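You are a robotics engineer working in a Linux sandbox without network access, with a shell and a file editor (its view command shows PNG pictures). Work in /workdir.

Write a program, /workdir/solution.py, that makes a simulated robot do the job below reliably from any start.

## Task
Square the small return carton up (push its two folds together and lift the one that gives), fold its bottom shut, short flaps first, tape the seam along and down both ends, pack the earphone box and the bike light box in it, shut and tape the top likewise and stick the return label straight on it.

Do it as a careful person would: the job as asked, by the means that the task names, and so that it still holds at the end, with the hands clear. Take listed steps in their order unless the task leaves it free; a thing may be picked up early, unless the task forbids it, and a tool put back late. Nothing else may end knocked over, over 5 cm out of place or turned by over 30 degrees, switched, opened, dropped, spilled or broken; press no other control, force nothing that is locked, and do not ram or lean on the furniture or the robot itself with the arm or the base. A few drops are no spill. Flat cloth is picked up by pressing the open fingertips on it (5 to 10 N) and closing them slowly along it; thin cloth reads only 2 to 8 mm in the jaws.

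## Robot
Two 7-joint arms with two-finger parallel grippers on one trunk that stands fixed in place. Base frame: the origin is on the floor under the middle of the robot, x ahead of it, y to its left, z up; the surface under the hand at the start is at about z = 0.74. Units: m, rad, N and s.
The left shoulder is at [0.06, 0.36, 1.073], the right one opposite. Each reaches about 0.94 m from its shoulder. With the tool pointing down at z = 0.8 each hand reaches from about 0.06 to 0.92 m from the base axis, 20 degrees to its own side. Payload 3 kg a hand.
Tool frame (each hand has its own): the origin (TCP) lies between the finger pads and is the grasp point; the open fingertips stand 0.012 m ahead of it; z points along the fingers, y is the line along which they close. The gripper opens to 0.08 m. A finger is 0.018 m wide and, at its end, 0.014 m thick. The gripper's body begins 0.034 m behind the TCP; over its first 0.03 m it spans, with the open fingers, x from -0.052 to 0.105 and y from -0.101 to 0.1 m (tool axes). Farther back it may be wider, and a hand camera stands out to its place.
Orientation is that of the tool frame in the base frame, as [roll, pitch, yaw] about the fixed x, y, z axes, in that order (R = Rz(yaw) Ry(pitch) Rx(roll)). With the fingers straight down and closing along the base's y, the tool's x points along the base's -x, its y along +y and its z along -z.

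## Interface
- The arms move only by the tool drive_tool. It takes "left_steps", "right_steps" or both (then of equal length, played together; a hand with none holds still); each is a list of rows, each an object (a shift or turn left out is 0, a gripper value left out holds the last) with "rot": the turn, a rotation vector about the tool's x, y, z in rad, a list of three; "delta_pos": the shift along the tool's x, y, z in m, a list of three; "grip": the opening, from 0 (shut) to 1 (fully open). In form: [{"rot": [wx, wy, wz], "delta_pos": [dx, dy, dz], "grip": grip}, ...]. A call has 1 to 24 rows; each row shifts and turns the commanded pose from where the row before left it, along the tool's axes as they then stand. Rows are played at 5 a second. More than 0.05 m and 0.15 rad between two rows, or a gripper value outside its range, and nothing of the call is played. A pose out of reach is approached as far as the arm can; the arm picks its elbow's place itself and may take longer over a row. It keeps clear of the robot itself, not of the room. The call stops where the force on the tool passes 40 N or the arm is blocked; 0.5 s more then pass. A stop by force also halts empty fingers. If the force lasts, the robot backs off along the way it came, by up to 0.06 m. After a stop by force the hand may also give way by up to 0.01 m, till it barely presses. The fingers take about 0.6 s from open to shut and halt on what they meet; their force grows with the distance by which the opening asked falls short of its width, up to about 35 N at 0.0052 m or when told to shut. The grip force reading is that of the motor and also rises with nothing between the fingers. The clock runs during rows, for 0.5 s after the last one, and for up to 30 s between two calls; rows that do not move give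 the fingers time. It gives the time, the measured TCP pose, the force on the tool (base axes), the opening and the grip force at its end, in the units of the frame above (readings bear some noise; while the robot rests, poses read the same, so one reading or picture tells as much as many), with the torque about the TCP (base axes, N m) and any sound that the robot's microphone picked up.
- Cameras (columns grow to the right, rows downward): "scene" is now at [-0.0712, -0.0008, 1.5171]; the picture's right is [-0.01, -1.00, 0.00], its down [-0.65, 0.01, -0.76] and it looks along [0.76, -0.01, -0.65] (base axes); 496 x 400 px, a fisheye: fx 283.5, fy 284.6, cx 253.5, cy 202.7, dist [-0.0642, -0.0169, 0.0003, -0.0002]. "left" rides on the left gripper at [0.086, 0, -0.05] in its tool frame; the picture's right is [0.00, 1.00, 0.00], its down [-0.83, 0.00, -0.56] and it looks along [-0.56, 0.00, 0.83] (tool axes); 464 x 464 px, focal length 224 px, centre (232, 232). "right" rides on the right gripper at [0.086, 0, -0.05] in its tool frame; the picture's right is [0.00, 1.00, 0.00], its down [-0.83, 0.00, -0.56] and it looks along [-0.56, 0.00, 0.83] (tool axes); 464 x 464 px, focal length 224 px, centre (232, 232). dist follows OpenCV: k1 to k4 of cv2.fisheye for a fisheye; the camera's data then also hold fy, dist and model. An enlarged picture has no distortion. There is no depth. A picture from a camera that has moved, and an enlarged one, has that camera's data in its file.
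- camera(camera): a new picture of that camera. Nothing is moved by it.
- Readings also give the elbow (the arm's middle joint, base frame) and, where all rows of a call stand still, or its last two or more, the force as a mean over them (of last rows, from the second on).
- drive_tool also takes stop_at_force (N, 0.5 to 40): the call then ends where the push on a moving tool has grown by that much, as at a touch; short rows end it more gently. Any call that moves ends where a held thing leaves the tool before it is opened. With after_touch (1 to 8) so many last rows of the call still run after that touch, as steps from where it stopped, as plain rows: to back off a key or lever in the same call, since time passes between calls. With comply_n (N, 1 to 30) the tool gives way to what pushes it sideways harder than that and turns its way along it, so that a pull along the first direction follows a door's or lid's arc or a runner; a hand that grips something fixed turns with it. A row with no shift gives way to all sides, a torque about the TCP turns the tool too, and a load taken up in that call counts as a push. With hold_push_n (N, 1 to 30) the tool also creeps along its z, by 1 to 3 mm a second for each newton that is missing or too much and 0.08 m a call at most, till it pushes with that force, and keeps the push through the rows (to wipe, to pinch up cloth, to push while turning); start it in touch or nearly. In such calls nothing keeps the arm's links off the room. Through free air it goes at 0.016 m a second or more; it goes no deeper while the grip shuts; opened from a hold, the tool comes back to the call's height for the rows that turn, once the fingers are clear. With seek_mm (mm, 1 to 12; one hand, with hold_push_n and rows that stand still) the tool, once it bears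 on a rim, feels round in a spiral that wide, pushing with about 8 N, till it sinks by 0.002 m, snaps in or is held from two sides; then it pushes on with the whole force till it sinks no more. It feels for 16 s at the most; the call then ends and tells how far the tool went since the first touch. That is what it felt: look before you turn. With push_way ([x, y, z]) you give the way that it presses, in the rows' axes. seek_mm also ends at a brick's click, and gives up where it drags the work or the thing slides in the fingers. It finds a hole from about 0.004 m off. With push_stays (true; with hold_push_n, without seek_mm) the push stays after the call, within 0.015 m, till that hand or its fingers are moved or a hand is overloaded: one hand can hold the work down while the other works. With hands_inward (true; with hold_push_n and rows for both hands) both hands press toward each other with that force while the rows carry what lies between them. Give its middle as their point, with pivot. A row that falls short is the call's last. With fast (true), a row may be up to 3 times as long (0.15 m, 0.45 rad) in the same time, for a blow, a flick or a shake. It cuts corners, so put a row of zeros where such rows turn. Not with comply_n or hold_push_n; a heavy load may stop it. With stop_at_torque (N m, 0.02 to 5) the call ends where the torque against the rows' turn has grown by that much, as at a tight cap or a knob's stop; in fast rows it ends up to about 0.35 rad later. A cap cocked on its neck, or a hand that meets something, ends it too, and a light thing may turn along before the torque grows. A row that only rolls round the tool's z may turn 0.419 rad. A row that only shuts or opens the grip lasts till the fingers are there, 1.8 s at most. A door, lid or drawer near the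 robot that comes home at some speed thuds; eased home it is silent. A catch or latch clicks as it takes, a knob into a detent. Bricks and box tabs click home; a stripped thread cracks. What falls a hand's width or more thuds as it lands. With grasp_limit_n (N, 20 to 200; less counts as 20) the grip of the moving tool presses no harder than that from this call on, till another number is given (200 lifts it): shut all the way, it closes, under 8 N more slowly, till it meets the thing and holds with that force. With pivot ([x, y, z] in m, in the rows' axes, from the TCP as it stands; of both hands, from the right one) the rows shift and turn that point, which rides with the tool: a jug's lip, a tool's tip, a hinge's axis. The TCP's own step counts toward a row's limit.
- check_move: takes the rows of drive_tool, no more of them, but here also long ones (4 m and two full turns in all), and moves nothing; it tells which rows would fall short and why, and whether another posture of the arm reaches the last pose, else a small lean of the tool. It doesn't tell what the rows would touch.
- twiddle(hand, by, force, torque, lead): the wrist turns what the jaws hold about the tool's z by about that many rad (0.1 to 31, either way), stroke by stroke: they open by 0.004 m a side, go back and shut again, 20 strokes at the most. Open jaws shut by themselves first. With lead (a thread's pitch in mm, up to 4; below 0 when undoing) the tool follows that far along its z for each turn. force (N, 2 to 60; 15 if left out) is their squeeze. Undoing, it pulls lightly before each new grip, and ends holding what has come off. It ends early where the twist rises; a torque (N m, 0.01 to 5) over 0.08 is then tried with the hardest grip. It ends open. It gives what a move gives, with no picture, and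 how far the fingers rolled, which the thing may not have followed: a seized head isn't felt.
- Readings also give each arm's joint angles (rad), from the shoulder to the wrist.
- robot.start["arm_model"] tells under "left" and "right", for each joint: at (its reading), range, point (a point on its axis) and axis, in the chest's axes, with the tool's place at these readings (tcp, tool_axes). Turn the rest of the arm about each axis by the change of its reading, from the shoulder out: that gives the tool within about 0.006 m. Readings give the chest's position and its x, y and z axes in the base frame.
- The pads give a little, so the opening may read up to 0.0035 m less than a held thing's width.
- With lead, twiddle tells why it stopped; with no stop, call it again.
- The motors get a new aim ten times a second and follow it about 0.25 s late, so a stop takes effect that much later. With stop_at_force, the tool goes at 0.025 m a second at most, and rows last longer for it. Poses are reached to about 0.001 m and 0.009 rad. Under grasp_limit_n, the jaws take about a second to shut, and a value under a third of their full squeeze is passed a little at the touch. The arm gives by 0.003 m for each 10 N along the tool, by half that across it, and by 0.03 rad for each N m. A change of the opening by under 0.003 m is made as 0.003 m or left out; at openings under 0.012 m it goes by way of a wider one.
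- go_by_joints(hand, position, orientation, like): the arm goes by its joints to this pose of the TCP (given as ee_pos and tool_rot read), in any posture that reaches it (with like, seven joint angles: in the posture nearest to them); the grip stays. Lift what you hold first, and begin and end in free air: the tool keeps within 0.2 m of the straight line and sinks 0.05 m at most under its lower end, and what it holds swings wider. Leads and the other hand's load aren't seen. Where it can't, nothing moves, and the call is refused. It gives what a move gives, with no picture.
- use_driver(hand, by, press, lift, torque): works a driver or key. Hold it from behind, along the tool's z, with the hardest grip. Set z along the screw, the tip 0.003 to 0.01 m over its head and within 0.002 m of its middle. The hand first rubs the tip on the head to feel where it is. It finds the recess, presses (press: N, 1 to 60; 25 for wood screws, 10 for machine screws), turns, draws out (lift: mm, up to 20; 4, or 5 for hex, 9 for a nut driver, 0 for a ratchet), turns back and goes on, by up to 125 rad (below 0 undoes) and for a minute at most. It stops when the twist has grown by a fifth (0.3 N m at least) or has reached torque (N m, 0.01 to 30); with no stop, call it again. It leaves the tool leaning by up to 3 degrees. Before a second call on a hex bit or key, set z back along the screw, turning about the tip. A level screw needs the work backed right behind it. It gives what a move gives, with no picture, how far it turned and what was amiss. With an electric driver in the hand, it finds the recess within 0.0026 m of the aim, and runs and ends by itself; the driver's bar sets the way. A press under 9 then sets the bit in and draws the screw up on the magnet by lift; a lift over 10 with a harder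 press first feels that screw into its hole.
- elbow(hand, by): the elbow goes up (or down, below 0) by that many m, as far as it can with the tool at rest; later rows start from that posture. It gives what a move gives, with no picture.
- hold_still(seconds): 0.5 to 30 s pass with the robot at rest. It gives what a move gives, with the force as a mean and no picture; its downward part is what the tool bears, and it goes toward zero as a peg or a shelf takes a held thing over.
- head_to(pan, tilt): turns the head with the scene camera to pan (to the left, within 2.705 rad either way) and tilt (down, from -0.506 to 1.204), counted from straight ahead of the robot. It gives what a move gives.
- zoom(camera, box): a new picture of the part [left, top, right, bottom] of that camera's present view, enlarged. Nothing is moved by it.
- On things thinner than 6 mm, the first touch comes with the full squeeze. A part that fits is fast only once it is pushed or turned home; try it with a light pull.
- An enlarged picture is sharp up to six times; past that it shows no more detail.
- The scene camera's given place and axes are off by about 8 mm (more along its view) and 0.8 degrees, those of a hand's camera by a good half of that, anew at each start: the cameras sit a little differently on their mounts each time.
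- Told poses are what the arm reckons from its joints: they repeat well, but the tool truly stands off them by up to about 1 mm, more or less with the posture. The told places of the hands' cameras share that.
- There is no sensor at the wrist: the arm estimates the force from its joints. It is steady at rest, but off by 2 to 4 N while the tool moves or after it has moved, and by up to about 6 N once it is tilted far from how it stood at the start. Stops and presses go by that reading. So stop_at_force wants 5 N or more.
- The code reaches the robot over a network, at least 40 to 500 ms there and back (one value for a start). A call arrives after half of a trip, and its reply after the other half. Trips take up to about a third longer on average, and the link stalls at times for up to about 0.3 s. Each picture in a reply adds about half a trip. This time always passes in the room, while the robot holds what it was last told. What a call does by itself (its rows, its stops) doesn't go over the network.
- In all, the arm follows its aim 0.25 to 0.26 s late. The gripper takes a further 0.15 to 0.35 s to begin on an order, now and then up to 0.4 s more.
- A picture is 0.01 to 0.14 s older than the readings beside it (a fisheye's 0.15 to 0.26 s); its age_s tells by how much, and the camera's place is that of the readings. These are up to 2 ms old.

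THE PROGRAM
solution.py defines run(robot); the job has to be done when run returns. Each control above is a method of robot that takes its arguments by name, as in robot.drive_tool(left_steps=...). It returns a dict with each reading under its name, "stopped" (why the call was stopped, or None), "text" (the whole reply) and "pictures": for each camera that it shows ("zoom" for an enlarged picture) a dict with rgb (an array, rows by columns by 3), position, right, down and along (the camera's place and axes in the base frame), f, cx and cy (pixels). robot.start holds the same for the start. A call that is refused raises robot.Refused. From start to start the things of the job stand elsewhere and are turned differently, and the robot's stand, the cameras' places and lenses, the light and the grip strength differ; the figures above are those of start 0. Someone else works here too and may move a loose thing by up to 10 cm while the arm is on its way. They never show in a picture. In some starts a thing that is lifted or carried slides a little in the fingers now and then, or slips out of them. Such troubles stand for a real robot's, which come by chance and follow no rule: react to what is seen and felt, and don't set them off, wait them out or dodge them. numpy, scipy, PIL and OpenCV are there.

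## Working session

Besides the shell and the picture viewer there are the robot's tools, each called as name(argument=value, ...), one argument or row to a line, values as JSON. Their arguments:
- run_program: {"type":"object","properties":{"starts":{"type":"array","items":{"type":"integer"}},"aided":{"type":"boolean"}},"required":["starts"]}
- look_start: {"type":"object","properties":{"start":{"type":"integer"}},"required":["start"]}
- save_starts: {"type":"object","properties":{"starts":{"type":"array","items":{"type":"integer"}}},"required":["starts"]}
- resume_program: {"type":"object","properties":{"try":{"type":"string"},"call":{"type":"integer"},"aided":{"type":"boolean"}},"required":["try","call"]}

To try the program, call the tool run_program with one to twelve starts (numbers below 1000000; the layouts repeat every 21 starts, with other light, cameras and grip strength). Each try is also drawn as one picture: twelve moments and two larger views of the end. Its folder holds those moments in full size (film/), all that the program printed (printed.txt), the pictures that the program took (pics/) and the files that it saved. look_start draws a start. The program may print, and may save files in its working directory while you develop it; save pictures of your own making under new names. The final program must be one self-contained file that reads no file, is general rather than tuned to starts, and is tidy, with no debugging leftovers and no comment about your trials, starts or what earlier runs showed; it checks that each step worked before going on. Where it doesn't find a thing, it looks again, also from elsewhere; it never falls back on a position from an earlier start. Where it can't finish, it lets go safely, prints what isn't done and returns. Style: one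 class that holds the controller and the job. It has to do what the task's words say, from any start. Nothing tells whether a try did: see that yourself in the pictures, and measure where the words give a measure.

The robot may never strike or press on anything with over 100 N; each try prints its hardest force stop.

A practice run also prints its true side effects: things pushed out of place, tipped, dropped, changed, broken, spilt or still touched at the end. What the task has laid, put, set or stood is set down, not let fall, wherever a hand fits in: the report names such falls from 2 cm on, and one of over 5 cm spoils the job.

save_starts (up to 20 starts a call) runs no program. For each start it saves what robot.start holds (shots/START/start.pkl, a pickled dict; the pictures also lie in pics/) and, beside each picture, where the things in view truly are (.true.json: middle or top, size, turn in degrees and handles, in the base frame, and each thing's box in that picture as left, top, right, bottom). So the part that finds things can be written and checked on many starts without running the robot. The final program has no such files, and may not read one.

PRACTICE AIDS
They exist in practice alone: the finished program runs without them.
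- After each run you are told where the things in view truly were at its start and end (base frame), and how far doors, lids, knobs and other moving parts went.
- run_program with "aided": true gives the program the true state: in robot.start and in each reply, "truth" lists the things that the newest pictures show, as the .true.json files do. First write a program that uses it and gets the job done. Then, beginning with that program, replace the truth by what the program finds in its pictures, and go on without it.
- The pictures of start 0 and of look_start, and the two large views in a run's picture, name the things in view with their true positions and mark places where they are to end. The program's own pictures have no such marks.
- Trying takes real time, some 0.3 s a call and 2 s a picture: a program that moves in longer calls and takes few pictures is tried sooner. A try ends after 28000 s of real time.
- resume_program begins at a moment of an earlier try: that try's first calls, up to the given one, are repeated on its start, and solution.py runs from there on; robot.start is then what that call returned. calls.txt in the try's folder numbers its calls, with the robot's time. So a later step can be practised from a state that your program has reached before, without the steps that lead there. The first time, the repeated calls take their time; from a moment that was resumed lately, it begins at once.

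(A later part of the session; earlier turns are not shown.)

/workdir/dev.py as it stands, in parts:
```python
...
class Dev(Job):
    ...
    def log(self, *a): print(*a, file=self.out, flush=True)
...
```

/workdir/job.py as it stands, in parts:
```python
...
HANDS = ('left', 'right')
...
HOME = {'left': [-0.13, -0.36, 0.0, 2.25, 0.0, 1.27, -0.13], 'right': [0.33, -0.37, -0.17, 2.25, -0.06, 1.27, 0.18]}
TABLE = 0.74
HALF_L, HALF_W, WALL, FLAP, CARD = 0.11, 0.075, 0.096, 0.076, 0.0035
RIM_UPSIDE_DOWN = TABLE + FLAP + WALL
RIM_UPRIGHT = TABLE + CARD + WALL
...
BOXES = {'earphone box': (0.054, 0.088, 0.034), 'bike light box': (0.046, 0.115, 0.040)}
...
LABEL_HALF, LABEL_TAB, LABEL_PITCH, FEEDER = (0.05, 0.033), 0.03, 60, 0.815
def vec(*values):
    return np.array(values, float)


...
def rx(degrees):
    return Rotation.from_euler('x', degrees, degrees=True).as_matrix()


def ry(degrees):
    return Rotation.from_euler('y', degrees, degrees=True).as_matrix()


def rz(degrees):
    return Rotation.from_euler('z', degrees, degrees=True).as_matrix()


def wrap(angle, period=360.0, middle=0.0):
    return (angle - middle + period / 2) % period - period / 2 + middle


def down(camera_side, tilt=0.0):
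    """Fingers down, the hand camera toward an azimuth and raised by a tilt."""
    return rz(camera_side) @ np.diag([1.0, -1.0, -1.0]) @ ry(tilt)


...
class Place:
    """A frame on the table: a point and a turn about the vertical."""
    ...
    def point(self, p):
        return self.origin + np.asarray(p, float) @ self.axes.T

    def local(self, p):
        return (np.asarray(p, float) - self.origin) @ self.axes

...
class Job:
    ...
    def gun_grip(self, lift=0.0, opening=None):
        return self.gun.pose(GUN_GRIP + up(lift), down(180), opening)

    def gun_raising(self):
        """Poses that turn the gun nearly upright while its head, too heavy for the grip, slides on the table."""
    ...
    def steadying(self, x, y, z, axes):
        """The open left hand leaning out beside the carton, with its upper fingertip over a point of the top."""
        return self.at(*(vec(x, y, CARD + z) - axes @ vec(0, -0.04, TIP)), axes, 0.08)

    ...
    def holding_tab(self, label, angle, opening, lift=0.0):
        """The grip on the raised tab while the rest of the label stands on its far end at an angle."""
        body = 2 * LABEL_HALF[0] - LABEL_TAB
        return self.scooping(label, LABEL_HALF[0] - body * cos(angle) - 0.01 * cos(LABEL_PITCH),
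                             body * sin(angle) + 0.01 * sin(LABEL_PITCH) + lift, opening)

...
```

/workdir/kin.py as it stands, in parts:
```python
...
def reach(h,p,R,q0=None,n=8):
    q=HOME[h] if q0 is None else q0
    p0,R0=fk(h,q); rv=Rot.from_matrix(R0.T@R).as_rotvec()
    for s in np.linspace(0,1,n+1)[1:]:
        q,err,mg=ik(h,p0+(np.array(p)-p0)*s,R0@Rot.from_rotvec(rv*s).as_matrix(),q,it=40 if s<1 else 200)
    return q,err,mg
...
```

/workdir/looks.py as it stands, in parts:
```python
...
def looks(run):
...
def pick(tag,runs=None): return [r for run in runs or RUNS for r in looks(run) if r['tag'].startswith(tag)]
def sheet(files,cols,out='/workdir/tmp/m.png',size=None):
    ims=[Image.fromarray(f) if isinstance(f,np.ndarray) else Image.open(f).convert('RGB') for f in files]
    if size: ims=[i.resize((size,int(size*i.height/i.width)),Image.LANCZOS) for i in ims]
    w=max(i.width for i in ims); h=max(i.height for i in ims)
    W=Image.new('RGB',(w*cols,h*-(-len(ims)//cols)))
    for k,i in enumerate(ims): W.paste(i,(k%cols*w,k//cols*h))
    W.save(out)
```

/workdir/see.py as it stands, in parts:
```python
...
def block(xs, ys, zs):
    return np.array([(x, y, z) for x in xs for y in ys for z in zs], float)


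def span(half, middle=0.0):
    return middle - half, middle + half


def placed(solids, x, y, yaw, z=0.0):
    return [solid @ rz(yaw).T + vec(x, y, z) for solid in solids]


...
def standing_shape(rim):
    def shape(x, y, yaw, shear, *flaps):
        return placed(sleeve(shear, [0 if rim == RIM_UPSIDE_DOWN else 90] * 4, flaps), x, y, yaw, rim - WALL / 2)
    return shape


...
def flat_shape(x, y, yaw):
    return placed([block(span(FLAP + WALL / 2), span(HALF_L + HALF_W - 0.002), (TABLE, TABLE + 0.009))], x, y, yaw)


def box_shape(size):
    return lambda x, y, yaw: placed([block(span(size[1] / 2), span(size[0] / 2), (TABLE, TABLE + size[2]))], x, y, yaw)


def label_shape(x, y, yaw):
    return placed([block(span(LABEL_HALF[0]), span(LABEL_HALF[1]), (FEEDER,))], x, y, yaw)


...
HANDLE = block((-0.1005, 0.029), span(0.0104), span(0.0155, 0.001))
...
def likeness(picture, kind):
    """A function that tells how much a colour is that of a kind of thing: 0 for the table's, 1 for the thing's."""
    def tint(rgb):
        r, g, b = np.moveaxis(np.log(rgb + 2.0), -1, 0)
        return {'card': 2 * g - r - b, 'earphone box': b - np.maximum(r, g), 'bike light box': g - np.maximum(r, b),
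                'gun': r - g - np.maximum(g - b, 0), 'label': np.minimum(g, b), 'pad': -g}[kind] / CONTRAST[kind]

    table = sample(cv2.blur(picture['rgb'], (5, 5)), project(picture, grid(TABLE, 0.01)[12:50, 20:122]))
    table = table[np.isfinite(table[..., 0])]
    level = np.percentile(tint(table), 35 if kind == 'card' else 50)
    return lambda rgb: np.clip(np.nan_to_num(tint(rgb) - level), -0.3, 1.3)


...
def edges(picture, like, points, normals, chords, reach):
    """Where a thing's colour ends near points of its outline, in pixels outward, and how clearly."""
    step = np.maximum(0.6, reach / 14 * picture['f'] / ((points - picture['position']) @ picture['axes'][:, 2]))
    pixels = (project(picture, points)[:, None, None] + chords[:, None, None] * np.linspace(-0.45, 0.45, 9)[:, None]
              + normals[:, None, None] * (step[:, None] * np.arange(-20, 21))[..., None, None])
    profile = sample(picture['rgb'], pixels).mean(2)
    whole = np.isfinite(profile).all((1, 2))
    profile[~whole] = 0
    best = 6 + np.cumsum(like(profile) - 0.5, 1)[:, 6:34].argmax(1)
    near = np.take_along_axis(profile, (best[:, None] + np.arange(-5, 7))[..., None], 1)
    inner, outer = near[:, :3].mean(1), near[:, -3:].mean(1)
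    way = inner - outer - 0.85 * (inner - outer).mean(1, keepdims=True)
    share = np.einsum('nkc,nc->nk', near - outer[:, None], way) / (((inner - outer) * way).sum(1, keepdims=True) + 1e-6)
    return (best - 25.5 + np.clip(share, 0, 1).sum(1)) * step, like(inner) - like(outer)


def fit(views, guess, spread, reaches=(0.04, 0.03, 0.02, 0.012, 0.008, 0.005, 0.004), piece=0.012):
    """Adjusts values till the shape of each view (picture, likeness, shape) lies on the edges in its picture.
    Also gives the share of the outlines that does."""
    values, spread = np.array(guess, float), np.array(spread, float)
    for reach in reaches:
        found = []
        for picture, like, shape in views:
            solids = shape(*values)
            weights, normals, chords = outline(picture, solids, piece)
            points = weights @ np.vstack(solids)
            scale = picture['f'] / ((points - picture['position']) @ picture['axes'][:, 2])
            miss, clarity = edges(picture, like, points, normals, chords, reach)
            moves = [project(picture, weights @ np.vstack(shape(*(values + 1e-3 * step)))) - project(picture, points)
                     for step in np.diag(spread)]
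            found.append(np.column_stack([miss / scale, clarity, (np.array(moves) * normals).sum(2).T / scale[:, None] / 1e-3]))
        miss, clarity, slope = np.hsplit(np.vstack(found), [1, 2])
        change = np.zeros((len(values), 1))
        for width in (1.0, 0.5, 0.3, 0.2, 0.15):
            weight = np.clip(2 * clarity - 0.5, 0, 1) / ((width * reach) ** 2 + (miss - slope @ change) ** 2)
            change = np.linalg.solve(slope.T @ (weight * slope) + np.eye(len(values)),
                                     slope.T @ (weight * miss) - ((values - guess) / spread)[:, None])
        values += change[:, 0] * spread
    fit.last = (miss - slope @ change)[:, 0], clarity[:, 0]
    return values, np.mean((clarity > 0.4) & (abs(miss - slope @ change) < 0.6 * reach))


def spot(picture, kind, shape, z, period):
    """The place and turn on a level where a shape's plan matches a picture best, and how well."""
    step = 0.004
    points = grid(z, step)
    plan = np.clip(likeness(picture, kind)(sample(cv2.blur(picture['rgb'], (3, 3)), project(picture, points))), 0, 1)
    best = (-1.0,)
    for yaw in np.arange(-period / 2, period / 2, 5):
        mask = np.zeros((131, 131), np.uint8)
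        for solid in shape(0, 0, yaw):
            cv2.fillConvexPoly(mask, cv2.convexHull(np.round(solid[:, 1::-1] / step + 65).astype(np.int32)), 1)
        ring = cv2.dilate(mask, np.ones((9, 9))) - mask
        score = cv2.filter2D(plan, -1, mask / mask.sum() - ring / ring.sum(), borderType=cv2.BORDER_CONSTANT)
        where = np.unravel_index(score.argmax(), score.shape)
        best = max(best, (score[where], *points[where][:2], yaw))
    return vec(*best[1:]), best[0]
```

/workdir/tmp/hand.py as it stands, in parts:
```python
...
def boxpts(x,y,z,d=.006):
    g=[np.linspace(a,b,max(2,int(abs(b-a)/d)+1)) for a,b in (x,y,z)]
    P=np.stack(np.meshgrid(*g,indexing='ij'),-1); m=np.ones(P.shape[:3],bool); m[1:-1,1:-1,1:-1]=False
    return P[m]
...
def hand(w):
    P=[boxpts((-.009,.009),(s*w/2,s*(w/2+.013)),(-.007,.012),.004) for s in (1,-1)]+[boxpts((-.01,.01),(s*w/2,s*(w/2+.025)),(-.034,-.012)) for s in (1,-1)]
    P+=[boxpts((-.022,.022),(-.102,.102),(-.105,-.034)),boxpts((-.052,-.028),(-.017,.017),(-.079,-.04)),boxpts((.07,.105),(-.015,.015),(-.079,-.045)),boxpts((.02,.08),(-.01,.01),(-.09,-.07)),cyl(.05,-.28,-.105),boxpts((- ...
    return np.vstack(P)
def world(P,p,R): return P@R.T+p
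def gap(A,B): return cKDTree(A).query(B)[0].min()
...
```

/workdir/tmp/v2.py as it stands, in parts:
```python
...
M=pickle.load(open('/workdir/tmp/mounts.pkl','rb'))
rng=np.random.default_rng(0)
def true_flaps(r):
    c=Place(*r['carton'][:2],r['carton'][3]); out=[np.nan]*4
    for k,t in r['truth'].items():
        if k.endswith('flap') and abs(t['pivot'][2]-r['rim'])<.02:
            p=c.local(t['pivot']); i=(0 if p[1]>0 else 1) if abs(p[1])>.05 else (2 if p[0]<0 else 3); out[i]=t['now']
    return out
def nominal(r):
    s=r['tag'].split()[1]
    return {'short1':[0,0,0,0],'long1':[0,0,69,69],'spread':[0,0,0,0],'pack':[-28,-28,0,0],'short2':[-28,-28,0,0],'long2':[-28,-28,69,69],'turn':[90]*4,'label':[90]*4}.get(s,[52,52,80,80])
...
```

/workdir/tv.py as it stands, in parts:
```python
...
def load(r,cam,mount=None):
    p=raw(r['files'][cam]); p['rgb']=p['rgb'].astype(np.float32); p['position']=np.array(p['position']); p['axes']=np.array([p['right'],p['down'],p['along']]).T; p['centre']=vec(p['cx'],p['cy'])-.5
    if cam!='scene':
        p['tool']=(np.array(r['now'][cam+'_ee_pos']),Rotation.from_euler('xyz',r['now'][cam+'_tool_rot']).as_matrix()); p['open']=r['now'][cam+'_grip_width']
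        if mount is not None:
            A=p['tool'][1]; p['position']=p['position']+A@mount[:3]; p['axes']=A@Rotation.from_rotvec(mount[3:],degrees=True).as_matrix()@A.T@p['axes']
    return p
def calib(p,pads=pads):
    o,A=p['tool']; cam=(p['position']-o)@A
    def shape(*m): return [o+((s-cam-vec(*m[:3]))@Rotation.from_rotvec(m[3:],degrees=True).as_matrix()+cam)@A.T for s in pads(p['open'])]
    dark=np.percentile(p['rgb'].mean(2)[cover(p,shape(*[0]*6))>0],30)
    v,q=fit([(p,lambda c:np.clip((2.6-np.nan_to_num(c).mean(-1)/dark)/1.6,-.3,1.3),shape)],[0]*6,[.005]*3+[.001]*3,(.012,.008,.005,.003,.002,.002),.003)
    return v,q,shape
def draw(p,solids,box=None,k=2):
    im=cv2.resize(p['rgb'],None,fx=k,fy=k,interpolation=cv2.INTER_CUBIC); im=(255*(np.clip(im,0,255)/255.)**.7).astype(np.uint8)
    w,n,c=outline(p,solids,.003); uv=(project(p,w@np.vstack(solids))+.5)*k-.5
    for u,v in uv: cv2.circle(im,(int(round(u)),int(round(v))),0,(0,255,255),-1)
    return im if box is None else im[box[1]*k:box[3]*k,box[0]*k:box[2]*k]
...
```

```bash
cd /workdir && cat > tmp/v12.py <<'EOF'
import sys; sys.path.insert(0,'/workdir'); sys.path.insert(0,'/workdir/tmp')
from v2 import *
import json,glob
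def start(n):
    S=pickle.load(open(f'/workdir/shots/{n}/start.pkl','rb')); r={'now':S,'files':{c:f'/workdir/shots/{n}/pics/000_{c}.png' for c in HANDS}}
    P={h:load(r,h) for h in HANDS}; return {h:load(r,h,calib(P[h])[0]) for h in HANDS}
def truth(n):
    T={}
    for f in glob.glob(f'/workdir/shots/{n}/pics/*.true.json'):
        d=json.load(open(f))
        for t in (d if isinstance(d,list) else [v for v in d.values() if isinstance(v,list)][0]): T[t['name']]=t
    return T
if __name__=='__main__':
  K={'earphone box':('left',box_shape(BOXES['earphone box']),TABLE+.034,180,'earphone box',90),'bike light box':('left',box_shape(BOXES['bike light box']),TABLE+.04,180,'bike light box',90),'gun':('right',gun_shape,TABLE+.05,360,'red tape gun',0),'label':('right',label_shape,FEEDER,180,'return label',90)}
  LAY={}
  for n in range(20):
    P=start(n); T=truth(n); s=f'{n}'; LAY[n]={}
    for k,(h,sh,z,per,name,turn) in K.items():
        g,sc=spot(P[h],k,sh,z,per); v,q=fit([(P[h],likeness(P[h],k),sh)],g,[.02,.02,10],(.03,.02,.012,.008,.005,.004),.008); LAY[n][k]=v
        if name in T: t=T[name]; LAY[n][k]=vec(*t['centre'][:2],t['yaw']+turn); s+=f" | {sc:.2f} {q:.2f} {vec(*(v[:2]-t['centre'][:2])*1e3,wrap(v[2]-t['yaw']-turn,per))}"
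        else: s+=f" | {sc:.2f} {q:.2f} ?{v*vec(1e3,1e3,1)}"
    print(s)
  pickle.dump(LAY,open('/workdir/tmp/layouts.pkl','wb'))
EOF
python3 tmp/v12.py | sed -E 's/ +/ /g'
cat > tmp/g1.py <<'EOF'
import sys; sys.path.insert(0,'/workdir/tmp')
from hand import *
import pickle
LAY=pickle.load(open('/workdir/tmp/layouts.pkl','rb'))
J=Job.__new__(Job)
for n,L in LAY.items():
    lab=Place(*L['label']); gun=Place(*L['gun'])
    F=lab.point(np.vstack([boxpts(span_,( -.059,.059),(.74,.815)) for span_ in [(.033-.06,.033+.06)]]+[boxpts((-.05,.05),(-.033,.033),(.815,.816))]))
    T=cKDTree(F); out=[]
    for d in (0,.01,.02,.025):
        J.gun=Place(*gun.point(vec(0,d,0))[:2],gun.yaw)
        poses=[J.gun_grip()[:2]]+J.gun_raising(); H=hand(.022); g=[]
        for p,A in poses:
            W=world(H,p,A); l=lab.local(W); ins=(abs(l[:,0]-.033)<.06)&(abs(l[:,1])<.059)&(W[:,2]<.815)
            g.append(-(0.815-W[ins,2]).max() if ins.any() else T.query(W)[0].min())
        out.append('%3.0f@%d'%(min(g)*1e3,np.argmin(g)))
    cor=gun.local(lab.point(np.array([(x,y,0) for x in (-.027,.093) for y in (-.059,.059)])))
    print(n,np.round(L['gun'],3),out,'simple %.0f'%((-.017-.102-cor[:,1].max())*1e3))
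EOF
python3 tmp/g1.py
```

```text
0 | 0.52 0.93 [1.5 0.7 0.1] | 0.67 0.72 [ 1.4 -1.2 -0.5] | 0.63 0.83 [-1.9 -0.9 0.5] | 0.85 0.62 [-1.6 -3.3 -0.4]
1 | 0.50 1.00 [6.8 3. 0.2] | 0.49 0.68 [ 7.6 3.8 -1.2] | 0.64 0.83 ?[ 800.1 -153.3 -8.6] | 0.80 0.68 [ 7.5 -6.5 -0.5]
2 | 0.55 1.00 [-0.7 0.3 0. ] | 0.43 0.86 [ 0. -1.3 0.6] | 0.64 0.94 [ 5.3 -1.2 1. ] | 0.81 0.52 [ 7.9 -6.6 -2. ]
3 | 0.53 1.00 [0.8 3.1 0.1] | 0.41 0.48 [-3.5 0.2 -0.6] | 0.68 0.90 [-0.6 0.4 0.7] | 0.85 0.98 [ 2.9 -3.7 -0.4]
4 | 0.47 1.00 [ 2.6 0.6 -0.6] | 0.56 0.70 [ 3.6 -1.6 0.1] | 0.63 0.84 [-0.7 -1.4 -0.1] | 0.60 0.60 [ 4.7 -7.9 -2.6]
5 | 0.61 0.84 [2.7 0. 0.6] | 0.60 0.70 [1.7 0.3 0.1] | 0.59 0.83 ?[ 743.1 -174.1 8.3] | 0.65 0.21 [217.4 529.4 -42.1]
6 | 0.51 1.00 [1.8 2.6 0.2] | 0.47 0.62 [4. 2.7 0.1] | 0.66 0.95 [-3.6 2.2 1. ] | 0.73 0.87 [ 0.4 0.9 -0.6]
7 | 0.56 1.00 [1.8 1.2 0.9] | 0.60 0.70 [ 5.8 0.2 -0.1] | 0.64 0.96 [4.2 0.1 0.7] | 0.79 0.57 [ 6.6 -5.8 -1.5]
8 | 0.59 1.00 [ 6.4 -3.3 -0.3] | 0.63 0.72 [ 6.5 -0.2 0.7] | 0.70 0.94 [0.7 1.9 1.1] | 0.83 0.90 [ 2.7 -1.2 -0.8]
9 | 0.43 0.98 [ 2.4 0.4 -1. ] | 0.34 0.66 [ 4.5 -1.5 -1. ] | 0.65 0.91 [-1.4 0. 0.4] | 0.84 0.95 [ 1. -4. -0.8]
10 | 0.59 1.00 [3.9 1.3 0.3] | 0.70 0.70 [5.5 1.4 0.8] | 0.65 0.93 [-3.3 -2. 0.4] | 0.85 0.98 [-0.3 -4.4 0.2]
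11 | 0.54 0.86 [ 9. -1.5 -0.9] | 0.68 0.66 [11.6 0.1 0.7] | 0.65 0.91 [2.4 0.2 0.6] | 0.85 0.79 [ 2.3 -3.5 -0.3]
12 | 0.57 1.00 [ 3.3 2.5 -0.8] | 0.70 0.72 [6.1 2.9 0.3] | 0.69 0.93 [2.7 0.7 0.2] | 0.81 0.76 [ 3.5 -3.8 -0.7]
13 | 0.55 1.00 [4.8 0.2 0.3] | 0.55 0.72 [5.1 1. 0.9] | 0.63 0.76 [-2.3 -0.2 -0. ] | 0.82 0.76 [ 1.7 -0.8 -1. ]
14 | 0.58 1.00 [ 1.4 -1.5 0.2] | 0.72 0.80 [ 1.3 -2. 0.2] | 0.66 0.78 [-7.7 4.9 0.2] | 0.66 0.50 [169.2 268.9 0.5]
15 | 0.52 1.00 [ 4.2 -0.4 -0.4] | 0.63 0.72 [ 7.3 -2.8 -0.4] | 0.58 0.90 ?[ 813.7 -188. 11.4] | 0.82 0.79 [ 4.6 -1.2 -1. ]
16 | 0.48 0.86 [ 0.4 -2.7 -0.3] | 0.32 0.68 [ 1.8 -2.3 -2.2] | 0.67 0.98 [ 1.4 -1.5 -0.2] | 0.82 0.83 [ 2.7 -4.9 -1.4]
17 | 0.51 0.27 [ 2. 2.2 53.6] | 0.41 0.74 [3.2 0.1 1. ] | 0.59 0.93 ?[ 830.2 -215.3 -6. ] | 0.70 0.48 [286.5 325.5 8.2]
18 | 0.51 1.00 [ 2.3 -4.8 0.1] | 0.56 0.66 [ 2.5 -3.5 0.1] | 0.68 0.94 [ 0.7 -0.1 0.4] | 0.81 0.93 [ 3.3 -2.9 -0. ]
19 | 0.51 1.00 [4.9 1.9 0.1] | 0.71 0.62 [ 9.2 -4.2 -0.7] | 0.69 0.95 [0.6 2.9 0.5] | 0.85 0.74 [ 1.6 0.1 -0.6]
0 [ 0.729 -0.347 -7.   ] ['  5@0', '  7@0', ' 11@0', ' 16@0'] simple -11
1 [ 0.8   -0.153 -8.561] [' 14@3', ' 23@3', ' 32@4', ' 37@4'] simple 11
2 [ 0.705 -0.257 11.   ] [' 23@0', ' 33@0', ' 42@0', ' 47@0'] simple 21
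3 [ 0.719 -0.262  0.   ] [' 11@0', ' 21@0', ' 22@0', ' 23@0'] simple -15
4 [ 0.738 -0.129 -5.   ] [' 53@0', ' 61@0', ' 70@0', ' 74@0'] simple 14
5 [ 0.743 -0.174  8.323] [' 70@0', ' 77@0', ' 84@0', ' 88@0'] simple 36
6 [ 0.715 -0.246  9.   ] ['  3@0', ' 11@0', ' 21@0', ' 26@0'] simple 1
7 [ 0.719 -0.212  0.   ] [' 11@0', ' 21@0', ' 22@0', ' 23@0'] simple -15
8 [ 0.759 -0.287  6.   ] [' 61@0', ' 71@0', ' 81@0', ' 86@0'] simple 57
9 [ 0.719 -0.312  0.   ] [' 11@0', ' 21@0', ' 22@0', ' 23@0'] simple -15
10 [ 0.76  -0.252  4.   ] [' 58@0', ' 68@0', ' 78@0', ' 83@0'] simple 43
11 [ 0.722 -0.214 -1.   ] [' 33@0', ' 40@0', ' 48@0', ' 52@0'] simple 19
12 [ 0.719 -0.212  0.   ] [' 11@0', ' 21@0', ' 22@0', ' 23@0'] simple -15
13 [ 0.878 -0.22   1.   ] [' -2@2', ' -2@2', ' -2@2', '  4@2'] simple -34
14 [ 0.769 -0.212  0.   ] [' 11@0', ' 21@0', ' 22@0', ' 23@0'] simple -15
15 [ 0.814 -0.188 11.403] [' 26@0', ' 35@0', ' 45@0', ' 50@0'] simple 17
16 [ 0.752 -0.32  -4.   ] ['  4@0', ' 14@0', ' 24@0', ' 29@0'] simple 4
17 [ 0.83  -0.215 -5.99 ] [' 64@4', ' 74@4', ' 84@4', ' 88@4'] simple 59
18 [ 0.792 -0.294  5.   ] ['-12@0', '-12@0', '  8@0', ' 12@0'] simple -26
19 [ 0.719 -0.262  0.   ] [' 11@0', ' 21@0', ' 22@0', ' 23@0'] simple -15
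```

```bash
cd /workdir && cat > tmp/g2.py <<'EOF'
import sys; sys.path.insert(0,'/workdir/tmp')
from hand import *
from k8 import *
J=Job.__new__(Job); J.rim=RIM_UPRIGHT
def wr(h,p,R):
    q,e,m=kin.reach(h,p,R,np.array(HOME[h])); return q,e,m
for y,dy in ((0,0),(0,-4),(.09,0),(.09,4)):
    J.carton=Place(.64-.15*y,y,-18+75*y+dy)
    place=Place(*J.carton.point(vec(0,HALF_W/2,0))[:2],J.carton.yaw,J.rim+CARD)
    Rr=np.vstack([world(hand(w),*J.holding_tab(place,0,w)[:2]) for w in (0,.02)])
    for az,lean,x in ((160,54,.04),(180,54,.04),(195,54,.04),(180,45,.04),(180,60,.04)):
        A=down(az)@rx(lean); out=[]
        for yy,z in ((.16,.1),(.062,-.007)):
            p,R,_=J.steadying(x,yy,z,A); q,e,m=wr('left',p,R); out.append('e%.0f q4 %.2f'%(e*1e3,q[3]))
        print(y,dy,az,lean,out,'gap %.0f'%(1e3*gap(Rr,world(hand(.08),p,R))),q)
EOF
python3 tmp/g2.py; grep -A12 "= label" runs/060_start0/log.txt | cut -c1-220; grep -i "reach" runs/060_start0/text.txt | tail -3
```

```text
0 0 160 54 ['e0 q4 0.65', 'e0 q4 0.85'] gap 18 [ 0.08  1.26  0.24  0.85  0.59  1.53 -0.62]
0 0 180 54 ['e0 q4 1.34', 'e0 q4 1.40'] gap 14 [ 0.04  0.97  0.24  1.4   0.85  1.12 -0.64]
0 0 195 54 ['e0 q4 1.62', 'e0 q4 1.63'] gap 10 [ 0.04  0.85  0.26  1.63  1.08  0.86 -0.67]
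0 0 180 45 ['e0 q4 1.39', 'e0 q4 1.45'] gap 6 [ 0.06  0.91  0.24  1.45  0.72  1.01 -0.55]
0 0 180 60 ['e0 q4 1.31', 'e0 q4 1.36'] gap 19 [ 0.03  1.02  0.23  1.36  0.92  1.19 -0.69]
0 -4 160 54 ['e19 q4 0.55', 'e2 q4 0.48'] gap 18 [ 0.04  1.5   0.59  0.48  0.21  1.69 -0.51]
0 -4 180 54 ['e0 q4 1.18', 'e0 q4 1.29'] gap 14 [ 0.05  1.03  0.24  1.29  0.78  1.19 -0.63]
0 -4 195 54 ['e0 q4 1.50', 'e0 q4 1.56'] gap 10 [ 0.04  0.89  0.26  1.56  1.01  0.93 -0.65]
0 -4 180 45 ['e0 q4 1.24', 'e0 q4 1.36'] gap 6 [ 0.07  0.96  0.24  1.36  0.66  1.09 -0.55]
0 -4 180 60 ['e0 q4 1.14', 'e0 q4 1.25'] gap 19 [ 0.04  1.08  0.24  1.25  0.86  1.27 -0.67]
0.09 0 160 54 ['e0 q4 1.21', 'e0 q4 1.31'] gap 18 [-0.04  1.    0.16  1.31  0.69  1.4  -0.78]
0.09 0 180 54 ['e0 q4 1.61', 'e0 q4 1.66'] gap 14 [-0.05  0.82  0.16  1.66  0.96  1.1  -0.78]
0.09 0 195 54 ['e0 q4 1.83', 'e0 q4 1.84'] gap 10 [-0.04  0.72  0.17  1.84  1.22  0.89 -0.82]
0.09 0 180 45 ['e0 q4 1.65', 'e0 q4 1.71'] gap 6 [-0.03  0.76  0.17  1.71  0.84  0.97 -0.69]
0.09 0 180 60 ['e0 q4 1.58', 'e0 q4 1.62'] gap 19 [-0.07  0.86  0.15  1.62  1.03  1.18 -0.83]
0.09 4 160 54 ['e0 q4 1.37', 'e0 q4 1.41'] gap 18 [-0.05  0.94  0.16  1.41  0.74  1.34 -0.79]
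0.09 4 180 54 ['e0 q4 1.72', 'e0 q4 1.73'] gap 14 [-0.05  0.78  0.16  1.73  1.03  1.04 -0.8 ]
0.09 4 195 54 ['e0 q4 1.92', 'e0 q4 1.90'] gap 10 [-0.04  0.69  0.17  1.9   1.3   0.84 -0.84]
0.09 4 180 45 ['e0 q4 1.75', 'e0 q4 1.77'] gap 6 [-0.03  0.72  0.17  1.77  0.9   0.92 -0.69]
0.09 4 180 60 ['e0 q4 1.69', 'e0 q4 1.70'] gap 19 [-0.07  0.82  0.15  1.7   1.1   1.13 -0.85]
===== label call 508 clock 983.5
carton [ 0.6406 -0.002   0.    ] -23.5 moved [1.2 0. ]
carton [ 0.641 -0.002  0.   ] -23.5 moved [0.3 0.1]
[1008 #526] before label: l e[-0.1  0.2  0. ] F[ 0. -0. -1.] w80.0 r e[ 0.2 -0.3  0.4] F[-1.  1.  0.] w60.1 | ft=90.3 lt=90 | d[-2.   0.9] 0.0 L[0.702, -0.516, 0.815] -107.0 0 [0.814, 0.816]
[1014 #529] under label: l e[0.  0.2 0.1] F[ 0. -0. -1.] w80.0 r e[ 0.2 -0.  -0.3] F[-3.  2.  1.] w60.1 | ft=90.3 lt=90 | d[-2.   0.9] 0.0 L[0.702, -0.516, 0.815] -107.0 0 [0.814, 0.816]
[1017 #531] label half: l e[0.  0.2 0.1] F[ 0. -0. -1.] w80.0 r e[ 0.3 -0.   0.5] F[-1.  2.  0.] w60.1 | ft=90.3 lt=90 | d[-2.   0.9] 0.0 L[0.703, -0.517, 0.823] -107.0 0 [0.815, 0.831]
[1020 #533] label raised: l e[0.  0.2 0.1] F[ 0. -0. -1.] w80.0 r e[-0.2  0.2 -0.1] F[-2.  1.  1.] w60.1 | ft=90.3 lt=90 | d[-2.   0.9] 0.0 L[0.708, -0.518, 0.829] -107.0 0 [0.815, 0.843]
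[1025 #535] label pinched: l e[0.  0.2 0.1] F[ 0. -0. -1.] w80.0 r e[0.5 0.4 0.5] F[1. 1. 4.] w0.4 | ft=90.3 lt=90 | d[-2.   0.9] 0.0 L[0.708, -0.518, 0.83] -107.0 0 [0.815, 0.844]
[1030 #538] label peeled: l e[0.  0.2 0. ] F[-0. -0. -0.] w80.0 r e[ 0.  -0.2 -0.5] F[-2.  1.  1.] w0.4 | ft=90.3 lt=90 | d[-2.   0.9] 0.0 L[0.635, -0.496, 0.951] -107.0 65 [0.906, 0.996]
[1034 #541] label over: l e[-0.1  0.2  0.2] F[ 0. -1. -1.] w80.0 r e[-0.5  0.  -0.2] F[-1.  1. -0.] w0.4 | bt=90.1 ft=90.3 lb=89.7 lt=90 lw=87.8 rt=90 | d[-0.  0.] 0.0 L[0.679, 0.022, 0.951] -113.0 65 [0.906, 0.996]
[1044 #547] label laid: l e[0.1 0.  0.1] F[ 0. -1. -1.] w80.0 r e[-0.6 -0.2 -0.2] F[-1.  1.  2.] w0.4 | bb=90 bt=90.1 ft=90.3 lb=89.7 lt=89.9 lw=87.8 | d[-0.1  0.2] 0.0 L[0.66, 0.031, 0.856] -113.0 6 [0.839, 0.872]
   !! 549 left hand out of reach, approached as far as the arm can: row 10 (row 10: the arm is stretched; short by 0.027 m and 0.087 rad)
n.py", line 973, in run
left hand out of reach, approached as far as the arm can: row 10 (row 10: the arm is stretched; short by 0.027 m and 0.087 rad)
```

```bash
cd /workdir && python3 - <<'EOF'
s=open('see.py').read()
s=s.replace("(abs(miss - slope @ change) < 0.6 * reach))","(abs(miss - slope @ change) < 0.8 * reach))")
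s=s.replace("    return placed([block(span(FLAP + WALL / 2), span(HALF_L + HALF_W - 0.002), (TABLE, TABLE + 0.009))], x, y, yaw)",
"""    return placed([block(span(FLAP + WALL / 2), span(HALF_L + HALF_W - 0.0037), (TABLE, TABLE + 0.012)),
                   block(span(WALL / 2), span(HALF_L + HALF_W), (TABLE, TABLE + 0.012))], x, y, yaw)""")
open('see.py','w').write(s)
EOF
cat > tmp/v13.py <<'EOF'
import sys; sys.path.insert(0,'/workdir'); sys.path.insert(0,'/workdir/tmp')
from v2 import *
def test(tag,h,kind,sh,z,per,tr):
    out=[]
    for r in pick(tag):
        p=load(r,h,M[r['run'],h]); t=vec(*tr(r)); g,sc=spot(p,kind,sh,z,per)
        v,q=fit([(p,likeness(p,kind),sh)],g,[.02,.02,10],(.02,.012,.008,.005,.003,.003),.008)
        out.append([*(v[:2]-t[:2])*1e3,wrap(v[2]-t[2],per),sc*10,q*10])
    o=np.array(out); print(tag,len(o),'mean',o.mean(0),'std',o.std(0),'max',abs(o[:,:3]).max(0),'min',o[:,3:].min(0)); return o
T=lambda n,turn:(lambda r:(*r['truth'][n]['centre'][:2],r['truth'][n]['yaw']+turn))
for n,S in BOXES.items():
    for t in ('box ','boxnear '): test(t+n,'left',n,box_shape(S),TABLE+S[2],180,T(n,90))
for t in ('label high','before label'): print(test(t,'right','label',label_shape,FEEDER,180,T('return label',90)))
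for t in ('gun high','gun low'): o=test(t,'right','gun',gun_shape,TABLE+.05,360,T('red tape gun',0)); 
print(o[:,:3].T)
for tag in ('flat 130',):
    E=[]
    for r in pick(tag):
      tr=vec(*r['flat'][:2],r['flat'][3]); P=[load(r,h,M[r['run'],h]) for h in HANDS]
      w,q=fit([(p,likeness(p,'card'),flat_shape) for p in P],tr+rng.normal(size=3)*vec(.01,.01,4),[.02,.02,10]); E.append([*(w-tr)*vec(1e3,1e3,1),q*10])
    print(np.array(E).T)
EOF
python3 tmp/v13.py
```

```text
box earphone box 15 mean [-0.2 -1.6 -0.3  5.5  9.5] std [1.3 1.5 0.5 0.4 0.6] max [2.6 4.3 1.5] min [4.6 8.3]
boxnear earphone box 15 mean [-0.5 -1.5 -0.2  5.2  9.7] std [1.3 1.2 0.6 0.9 0.6] max [2.4 3.2 1.7] min [3.2 8.4]
box bike light box 16 mean [-0.2  0.1 -0.3  4.1  8.7] std [1.1 6.4 0.4 0.4 1.3] max [ 2.6 24.4  1. ] min [3.4 4.8]
boxnear bike light box 16 mean [-0.2 -1.3 -0.3  4.1  8.7] std [1.1 1.2 0.5 0.4 1. ] max [2.3 4.9 1.1] min [3.3 6.8]
label high 3 mean [0.9 2.5 0.2 7.8 9.4] std [0.4 1.  0.1 0.2 0.2] max [1.2 3.7 0.3] min [7.6 9. ]
[[0.4 1.2 0.1 7.8 9. ]
 [1.2 2.5 0.3 7.6 9.5]
 [1.  3.7 0.3 8.  9.5]]
before label 3 mean [-0.5  2.5  0.   7.5  7.5] std [0.2 0.7 0.2 1.  0.1] max [0.8 3.5 0.3] min [6.  7.4]
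[[-0.8  1.7 -0.2  8.1  7.6]
 [-0.4  2.3  0.   6.   7.4]
 [-0.5  3.5  0.3  8.3  7.6]]
gun high 19 mean [-0.1  0.   0.2  6.6 10. ] std [1.2 0.8 0.3 0.2 0. ] max [2.2 1.9 0.8] min [ 6.3 10. ]
gun low 19 mean [-0.3  0.1  0.3  6.6  9.9] std [0.8 0.5 0.3 0.2 0.1] max [1.5 1.2 0.8] min [6.3 9.7]
[[-0.4 -0.5  0.1  0.2 -0.1  0.1 -0.1  1.2  1.2  0.   0.2  0.  -0.  -1.5 -1.2 -1.3 -1.4 -1.4 -0.8]
 [ 0.2 -0.3  0.1 -0.2 -0.2  0.4 -0.9  0.4  0.8 -0.7 -0.3 -0.4 -0.2  0.4  0.5  0.7  1.2  0.2 -0.3]
 [ 0.3 -0.2 -0.1 -0.2  0.4  0.2  0.4  0.4  0.5 -0.2  0.1  0.4  0.3  0.7  0.7  0.8  0.8  0.1  0. ]]
[[ 3.   1.   1.   2.   4.8  3.7 -0.1 -0.2 -2.2  3.4  2.3  1.7 -1.5 -2.   2.1  2.2]
 [-2.  -2.2 -0.5 -0.2 -1.2 -1.6  0.3  0.2  0.3  2.  -2.5 -2.1 -0.  -0.6 -1.  -1.8]
 [ 0.  -0.2  0.2 -0.2  0.2 -0.   0.4  0.3 -0.3  0.5 -0.7 -0.5  0.1  0.4 -0.2  0. ]
 [ 7.4  8.2  7.5  8.8  8.   9.   8.   6.6  5.8  5.9  7.2  8.5  6.2  6.4  8.4  8.3]]
```

```bash
cd /workdir && python3 - <<'EOF'
s=open('see.py').read()
s=s.replace("    best = (-1.0,)\n","    plan = cv2.morphologyEx(plan, cv2.MORPH_CLOSE, np.ones((5 if kind in ('card', 'gun') else 11,) * 2))\n    best = (-1.0,)\n")
s=s.replace("span(LABEL_HALF[1]), (FEEDER,))","span(LABEL_HALF[1]), (FEEDER + 0.0015,))")
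s=s.replace("    level = np.percentile(tint(table), 35 if kind == 'card' else 50)","    level = np.percentile(tint(table), 35 if kind == 'card' else 50) if table.size else 0")
open('see.py','w').write(s)
EOF
python3 tmp/v13.py | grep mean; python3 tmp/v12.py | sed -E 's/ +/ /g' | cut -c1-150 | sed -n '5,6p;15p;17,18p'
cat > tmp/v14.py <<'EOF'
import sys; sys.path.insert(0,'/workdir'); sys.path.insert(0,'/workdir/tmp')
from v2 import *
F=[]
for run in RUNS:
  for r in looks(run):
    if r['tag'] not in ('gun gripped','over'): continue
    p=load(r,'right',M[run,'right']); o,A=p['tool']
    def sh(dx,dy,dz,pv,pr): return [o+(HANDLE@down(180)@(ry(pv)@rz(pr)).T+vec(dx,dy,dz))@A.T]
    like=lambda c:np.clip(np.nan_to_num((lambda r,g,b:r-g-np.maximum(g-b,0))(*np.moveaxis(np.log(c+2),-1,0)))/.9,-.3,1.3)
    R=[fit([(p,like,sh)],[0,0,0,g,0],[.01,.002,.003,15,3],(.012,.008,.005,.003,.002,.001),.004) for g in (0,)]
    v,q=R[0]; print(run[4:],r['tag'][:4],v*vec(1e3,1e3,1e3,1,1),round(q,2),round(p['open']*1e3,1))
    if run[-2:] in('t9','t0') and len(F)<8: F.append(draw(p,sh(*v),(150,0,320,420),1))
sheet(F,8)
EOF
python3 tmp/v14.py
```

```text
box earphone box 15 mean [-0.2 -1.6 -0.3  7.7  9.5] std [1.3 1.5 0.5 0.4 0.6] max [2.6 4.3 1.5] min [7.1 8.3]
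boxnear earphone box 15 mean [-0.5 -1.5 -0.2  7.1  9.7] std [1.3 1.2 0.6 0.9 0.6] max [2.4 3.2 1.7] min [5.2 8.4]
box bike light box 16 mean [-0.2  0.1 -0.3  7.3  8.7] std [1.1 6.4 0.4 0.8 1.3] max [ 2.6 24.4  1. ] min [5.9 4.8]
boxnear bike light box 16 mean [-0.2 -1.3 -0.3  7.   8.7] std [1.1 1.2 0.5 0.6 1. ] max [2.3 4.9 1.1] min [5.9 6.8]
label high 3 mean [1.  1.9 0.2 8.  9.5] std [0.3 1.1 0.1 0.4 0. ] max [1.3 3.2 0.3] min [7.5 9.5]
before label 3 mean [-1.1  2.   0.2  7.5  9.1] std [0.3 0.7 0.3 1.3 0.6] max [1.4 3.  0.4] min [5.6 8.3]
gun high 19 mean [-0.1  0.   0.2  6.7 10. ] std [1.2 0.8 0.3 0.2 0. ] max [2.2 1.9 0.8] min [ 6.3 10. ]
gun low 19 mean [-0.3  0.1  0.3  6.6  9.9] std [0.8 0.5 0.3 0.2 0.1] max [1.5 1.2 0.8] min [6.3 9.7]
4 | 0.66 1.00 [ 2.6 0.6 -0.6] | 0.56 0.72 [ 3.6 -1.6 0.1] | 0.63 0.96 [-0.7 -1.4 -0.1] | 0.55 0.52 [127.8 283.3 -30.5]
5 | 0.57 0.84 [2.7 0. 0.5] | 0.60 0.70 [1.7 0.3 0. ] | 0.59 0.89 ?[ 743.1 -174.1 8.3] | 0.59 0.45 [152.1 364.8 38.1]
14 | 0.64 1.00 [ 1.4 -1.5 0.2] | 0.65 0.80 [ 1.3 -2. 0.2] | 0.66 0.89 [-7.7 4.9 0.2] | 0.59 0.50 [166.2 268.9 0.5]
16 | 0.61 0.86 [ 0.4 -2.7 -0.4] | 0.56 0.68 [ 1.8 -2.4 -2.3] | 0.67 1.00 [ 1.4 -1.5 -0.2] | 0.76 0.90 [ 2.1 -3.6 -1.3]
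17 | 0.58 0.93 [3.6 1.8 0.7] | 0.62 0.74 [3.2 0.1 1. ] | 0.59 0.93 ?[ 830.2 -215.3 -6. ] | 0.61 0.48 [283.4 326. 8.2]
start0 gun  [-0.  -0.  -0.5  0.2  0.4] 0.46 21.8
start0 over [ 0.4 -0.3  1.8  0.6  0.6] 0.54 21.8
start0 gun  [-0.1  0.1 -1.   0.1  0.4] 0.49 21.8
start0 over [0.4 0.  1.9 0.8 0.6] 0.49 21.8
start13 gun  [-0.1  0.1 -0.4  1.   0.3] 0.3 22.0
start13 over [ 0.2 -0.4  1.1  0.8  0.6] 0.4 22.0
start16 gun  [-0.   0.4 -0.1 -0.   0.2] 0.42 22.1
start16 over [0.1 0.2 1.2 0.6 0.4] 0.48 22.1
start16 gun  [-0.1  0.5 -0.3 -0.   0.3] 0.4 22.1
start16 over [-0.1  0.4  1.5 -0.   0.4] 0.54 22.1
start16 gun  [-0.   0.5  0.1  0.   0.2] 0.42 22.1
start16 over [-0.   0.3  1.4  0.2  0.3] 0.54 22.1
start2 gun  [-0.  -0.2  0.7 -0.3 -0.1] 0.4 21.9
start2 over [ 0.1 -1.3  2.  -0.   0.2] 0.38 21.9
start2 gun  [-0.1 -0.1  0.7 -0.4 -0.1] 0.38 21.9
start2 over [-0.  -1.   2.7  0.   0.2] 0.43 21.9
start4 gun  [0.1 0.2 1.  0.3 0.2] 0.49 22.1
start4 over [-0.2 -0.5  5.  -0.1  0.5] 0.46 22.1
start4 gun  [0.2 0.2 2.4 0.3 0.1] 0.49 22.1
start4 over [1.  0.1 6.1 1.  0.3] 0.54 22.1
start4 gun  [0.  0.1 0.2 0.1 0. ] 0.45 22.1
start4 over [0.1 0.  5.  0.2 0.4] 0.49 22.1
start4 gun  [ 0.  -0.   2.2 -0.3 -0. ] 0.49 22.1
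start6 gun  [ 0.1 -0.1  0.6  1.  -0.2] 0.37 22.0
start6 over [ 0.5 -0.3  3.9  0.6 -0. ] 0.45 22.0
start6 gun  [-0.  -0.2 -0.2  1.  -0.1] 0.35 22.0
start6 over [ 0.1 -0.5  3.2  0.2  0.1] 0.48 22.0
start6 gun  [-0.1 -0.5 -0.2  0.7 -0.1] 0.34 22.0
start6 over [ 0.4 -0.6  3.4  0.4  0.1] 0.45 22.0
start6 gun  [ 0.   0.2  0.2  0.6 -0.1] 0.35 22.0
start6 over [ 0.3 -0.5  4.4  0.5 -0.1] 0.46 22.0
start9 gun  [ 0.1 -0.   0.9  0.3  0.3] 0.43 22.0
start9 over [ 0.3 -0.   2.1  0.6  0.4] 0.55 22.0
start9 gun  [0.  0.  0.5 0.  0.3] 0.45 22.0
start9 over [-14.4   0.2  15.1 -11.1   0.2] 0.81 21.8
```

View /workdir/tmp/m.png

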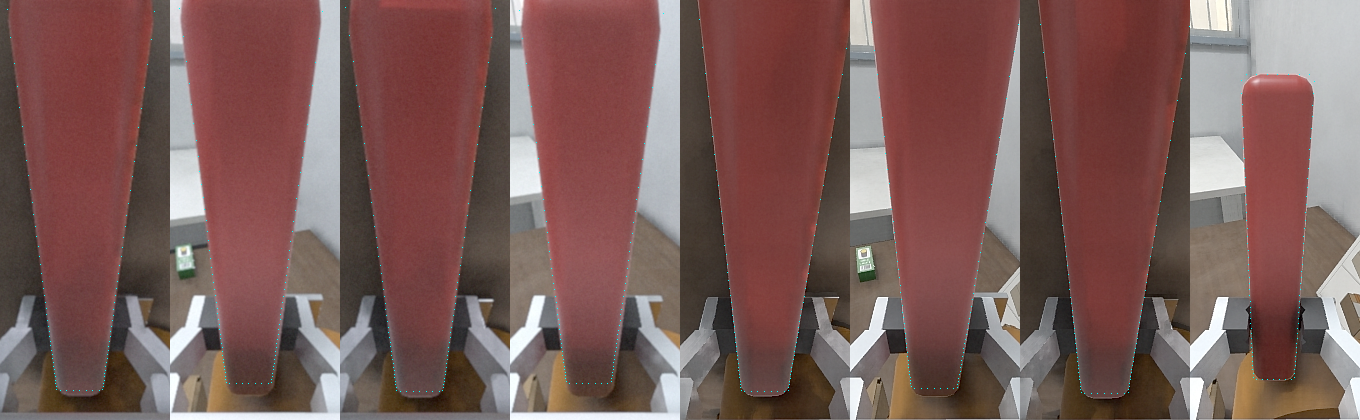

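```bash
cd /workdir && sed -i 's/np.moveaxis(np.log(c+2),-1,0)))\/.9/np.moveaxis(np.log(c+2),-1,0)))\/.45/' tmp/v14.py && python3 tmp/v14.py | awk 'NR%3==0 || /start9/' && cat > tmp/v15.py <<'EOF'
import sys; sys.path.insert(0,'/workdir'); sys.path.insert(0,'/workdir/tmp')
from v2 import *
for r in pick('box bike'):
    p=load(r,'left',M[r['run'],'left']); sh=box_shape(BOXES['bike light box']); g,sc=spot(p,'bike light box',sh,TABLE+.04,180); t=r['truth']['bike light box']
    if np.linalg.norm(g[:2]-t['centre'][:2])>.012: print(r['run'],g*vec(1e3,1e3,1),t,r['since']); sheet([draw(p,sh(*g),None,1)],1)
for r in [r for r in pick('carton') if r['tag'].endswith('130') and r['tag'].split()[1] in ('short1','long1','short2','long2')]:
    P=[load(r,h,M[r['run'],h]) for h in HANDS]; sh=standing_shape(RIM_UPSIDE_DOWN if r['rim']>.9 else RIM_UPRIGHT); V=[(p,likeness(p,'card'),sh) for p in P]
    s=''
    for st in ((0,0),(69,69),(0,69),(69,0)):
        v,q=fit(V,[*r['carton'][:2],r['carton'][3],0,r['long'],r['long'],*st],[.02,.02,8,3,15,15,5,5],(.02,.012,.008,.005,.004)); s+=' %.2f'%q
    print(r['run'][4:],r['tag'],s)
EOF
python3 tmp/v15.py
```

```text
start0 gun  [-5.   0.1 -1.5  0.   0.3] 0.68 21.8
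start13 over [-10.7   0.1   0.4   0.4   0.2] 0.65 22.0
start16 gun  [-6.3  0.5 -0.5 -0.1  0.3] 0.67 22.1
start16 over [-1.1  0.6  0.7 -0.2  0.1] 0.71 22.1
start2 gun  [-6.6  0.1  0.1 -0.7 -0.2] 0.64 21.9
start4 over [-6.   0.1  3.  -1.2  0.1] 0.75 22.1
start4 gun  [-7.7  0.2 -0.4 -0.1  0. ] 0.64 22.1
start6 gun  [-4.6  0.1 -0.4  0.5 -0.3] 0.61 22.0
start6 over [-6.6 -0.1  1.2 -1.  -0.2] 0.69 22.0
start6 gun  [-5.8  0.4 -0.3  0.4 -0.2] 0.61 22.0
start9 gun  [-4.4 -0.1  0.6  0.2  0.3] 0.75 22.0
start9 over [-2.7  0.1  0.7 -0.4  0.2] 0.76 22.0
start9 gun  [-5.   0.   0.3  0.1  0.3] 0.74 22.0
start9 over [-14.4   0.4  14.9 -10.9   0. ] 0.84 21.8
start0 carton short1 130  0.70 0.61 0.60 0.70
start0 carton long1 130  0.76 0.89 0.89 0.76
start0 carton short2 130  0.80 0.62 0.63 0.79
start0 carton long2 130  0.67 0.82 0.82 0.67
start13 carton short1 130  0.66 0.54 0.53 0.65
start13 carton long1 130  0.72 0.76 0.76 0.73
start16 carton short1 130  0.61 0.52 0.52 0.60
start16 carton long1 130  0.76 0.81 0.81 0.75
start16 carton short2 130  0.76 0.60 0.62 0.74
start16 carton long2 130  0.62 0.79 0.79 0.62
start18 carton short1 130  0.62 0.54 0.54 0.60
start18 carton long1 130  0.63 0.67 0.67 0.60
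start2 carton short1 130  0.66 0.61 0.58 0.68
start2 carton long1 130  0.67 0.70 0.71 0.68
start2 carton short2 130  0.58 0.44 0.47 0.55
start2 carton long2 130  0.52 0.55 0.54 0.51
start4 carton short1 130  0.67 0.57 0.58 0.67
start4 carton long1 130  0.69 0.78 0.76 0.70
start4 carton short2 130  0.70 0.56 0.57 0.71
start4 carton long2 130  0.65 0.74 0.74 0.61
start6 carton short1 130  0.24 0.25 0.25 0.26
start6 carton long1 130  0.35 0.40 0.41 0.34
start6 carton short2 130  0.39 0.34 0.34 0.38
start6 carton long2 130  0.39 0.49 0.48 0.39
start9 carton short1 130  0.82 0.65 0.66 0.81
start9 carton long1 130  0.82 0.92 0.92 0.83
start9 carton short2 130  0.79 0.63 0.65 0.79
start9 carton long2 130  0.66 0.82 0.82 0.65
```

```bash
cd /workdir && sed -i 's/way = inner - outer - 0.85 \*/way = inner - outer - LUM[0] */' see.py && echo "LUM=[.85]" >> see.py && cat > tmp/v16.py <<'EOF'
import sys; sys.path.insert(0,'/workdir'); sys.path.insert(0,'/workdir/tmp')
from v2 import *
import see
D=[]
for r in [r for r in pick('carton') if r['tag'].endswith('130')][::2]:
    if r['run'].endswith('t9') and 'tape2' in r['tag']: continue
    fl=np.array(true_flaps(r)); fl=np.where(np.isfinite(fl),fl,nominal(r))
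    P=[load(r,h,M[r['run'],h]) for h in HANDS]; D.append((r,P,[likeness(p,'card') for p in P],fl))
for lum,piece in ((.85,.012),(.6,.012),(.95,.012),(.85,.025),(.6,.025),(.3,.025)):
    see.LUM[0]=lum; E=[]; rng=np.random.default_rng(1)
    for r,P,Lk,fl in D:
        sh=standing_shape(RIM_UPSIDE_DOWN if r['rim']>.9 else RIM_UPRIGHT); tr=vec(*r['carton'][:2],r['carton'][3])
        v,q=fit([(p,l,sh) for p,l in zip(P,Lk)],[*(tr+rng.normal(size=3)*vec(.008,.008,4)),0,*fl],[.02,.02,8,3,10,10,3,3],piece=piece)
        E.append([*(v[:3]-tr)*vec(1e3,1e3,1),q*10,int(r['run'][9:])])
    E=np.array(E); print(lum,piece,'mean',E[:,:4].mean(0),'std',E[:,:3].std(0),'max',abs(E[:,:3]).max(0),'q6',E[E[:,4]==6,3].mean().round(1),'qmin',E[:,3].min().round(1))
EOF
time python3 tmp/v16.py
```

```text
0.85 0.012 mean [ 0.6 -0.8 -0.2  7.1] std [1.3 1.2 0.7] max [3.9 3.7 2.4] q6 4.1 qmin 2.6
0.6 0.012 mean [ 0.6 -0.9 -0.2  7.1] std [1.2 1.2 0.8] max [3.2 3.7 2.4] q6 4.1 qmin 2.5
0.95 0.012 mean [ 0.6 -0.8 -0.1  7.2] std [1.2 1.2 0.8] max [3.6 3.2 2.5] q6 4.1 qmin 2.7
0.85 0.025 mean [ 0.6 -0.8 -0.2  7.3] std [1.1 1.3 0.8] max [2.7 3.7 3.1] q6 4.3 qmin 2.4
0.6 0.025 mean [ 0.6 -0.8 -0.2  7.2] std [1.  1.2 0.8] max [2.5 3.3 2.7] q6 4.3 qmin 2.2
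0.3 0.025 mean [ 0.5 -0.8 -0.2  7.2] std [1.2 1.2 0.9] max [2.9 3.9 2.6] q6 4.3 qmin 2.5
real	0m45.975s
user	0m45.711s
sys	0m0.360s
```

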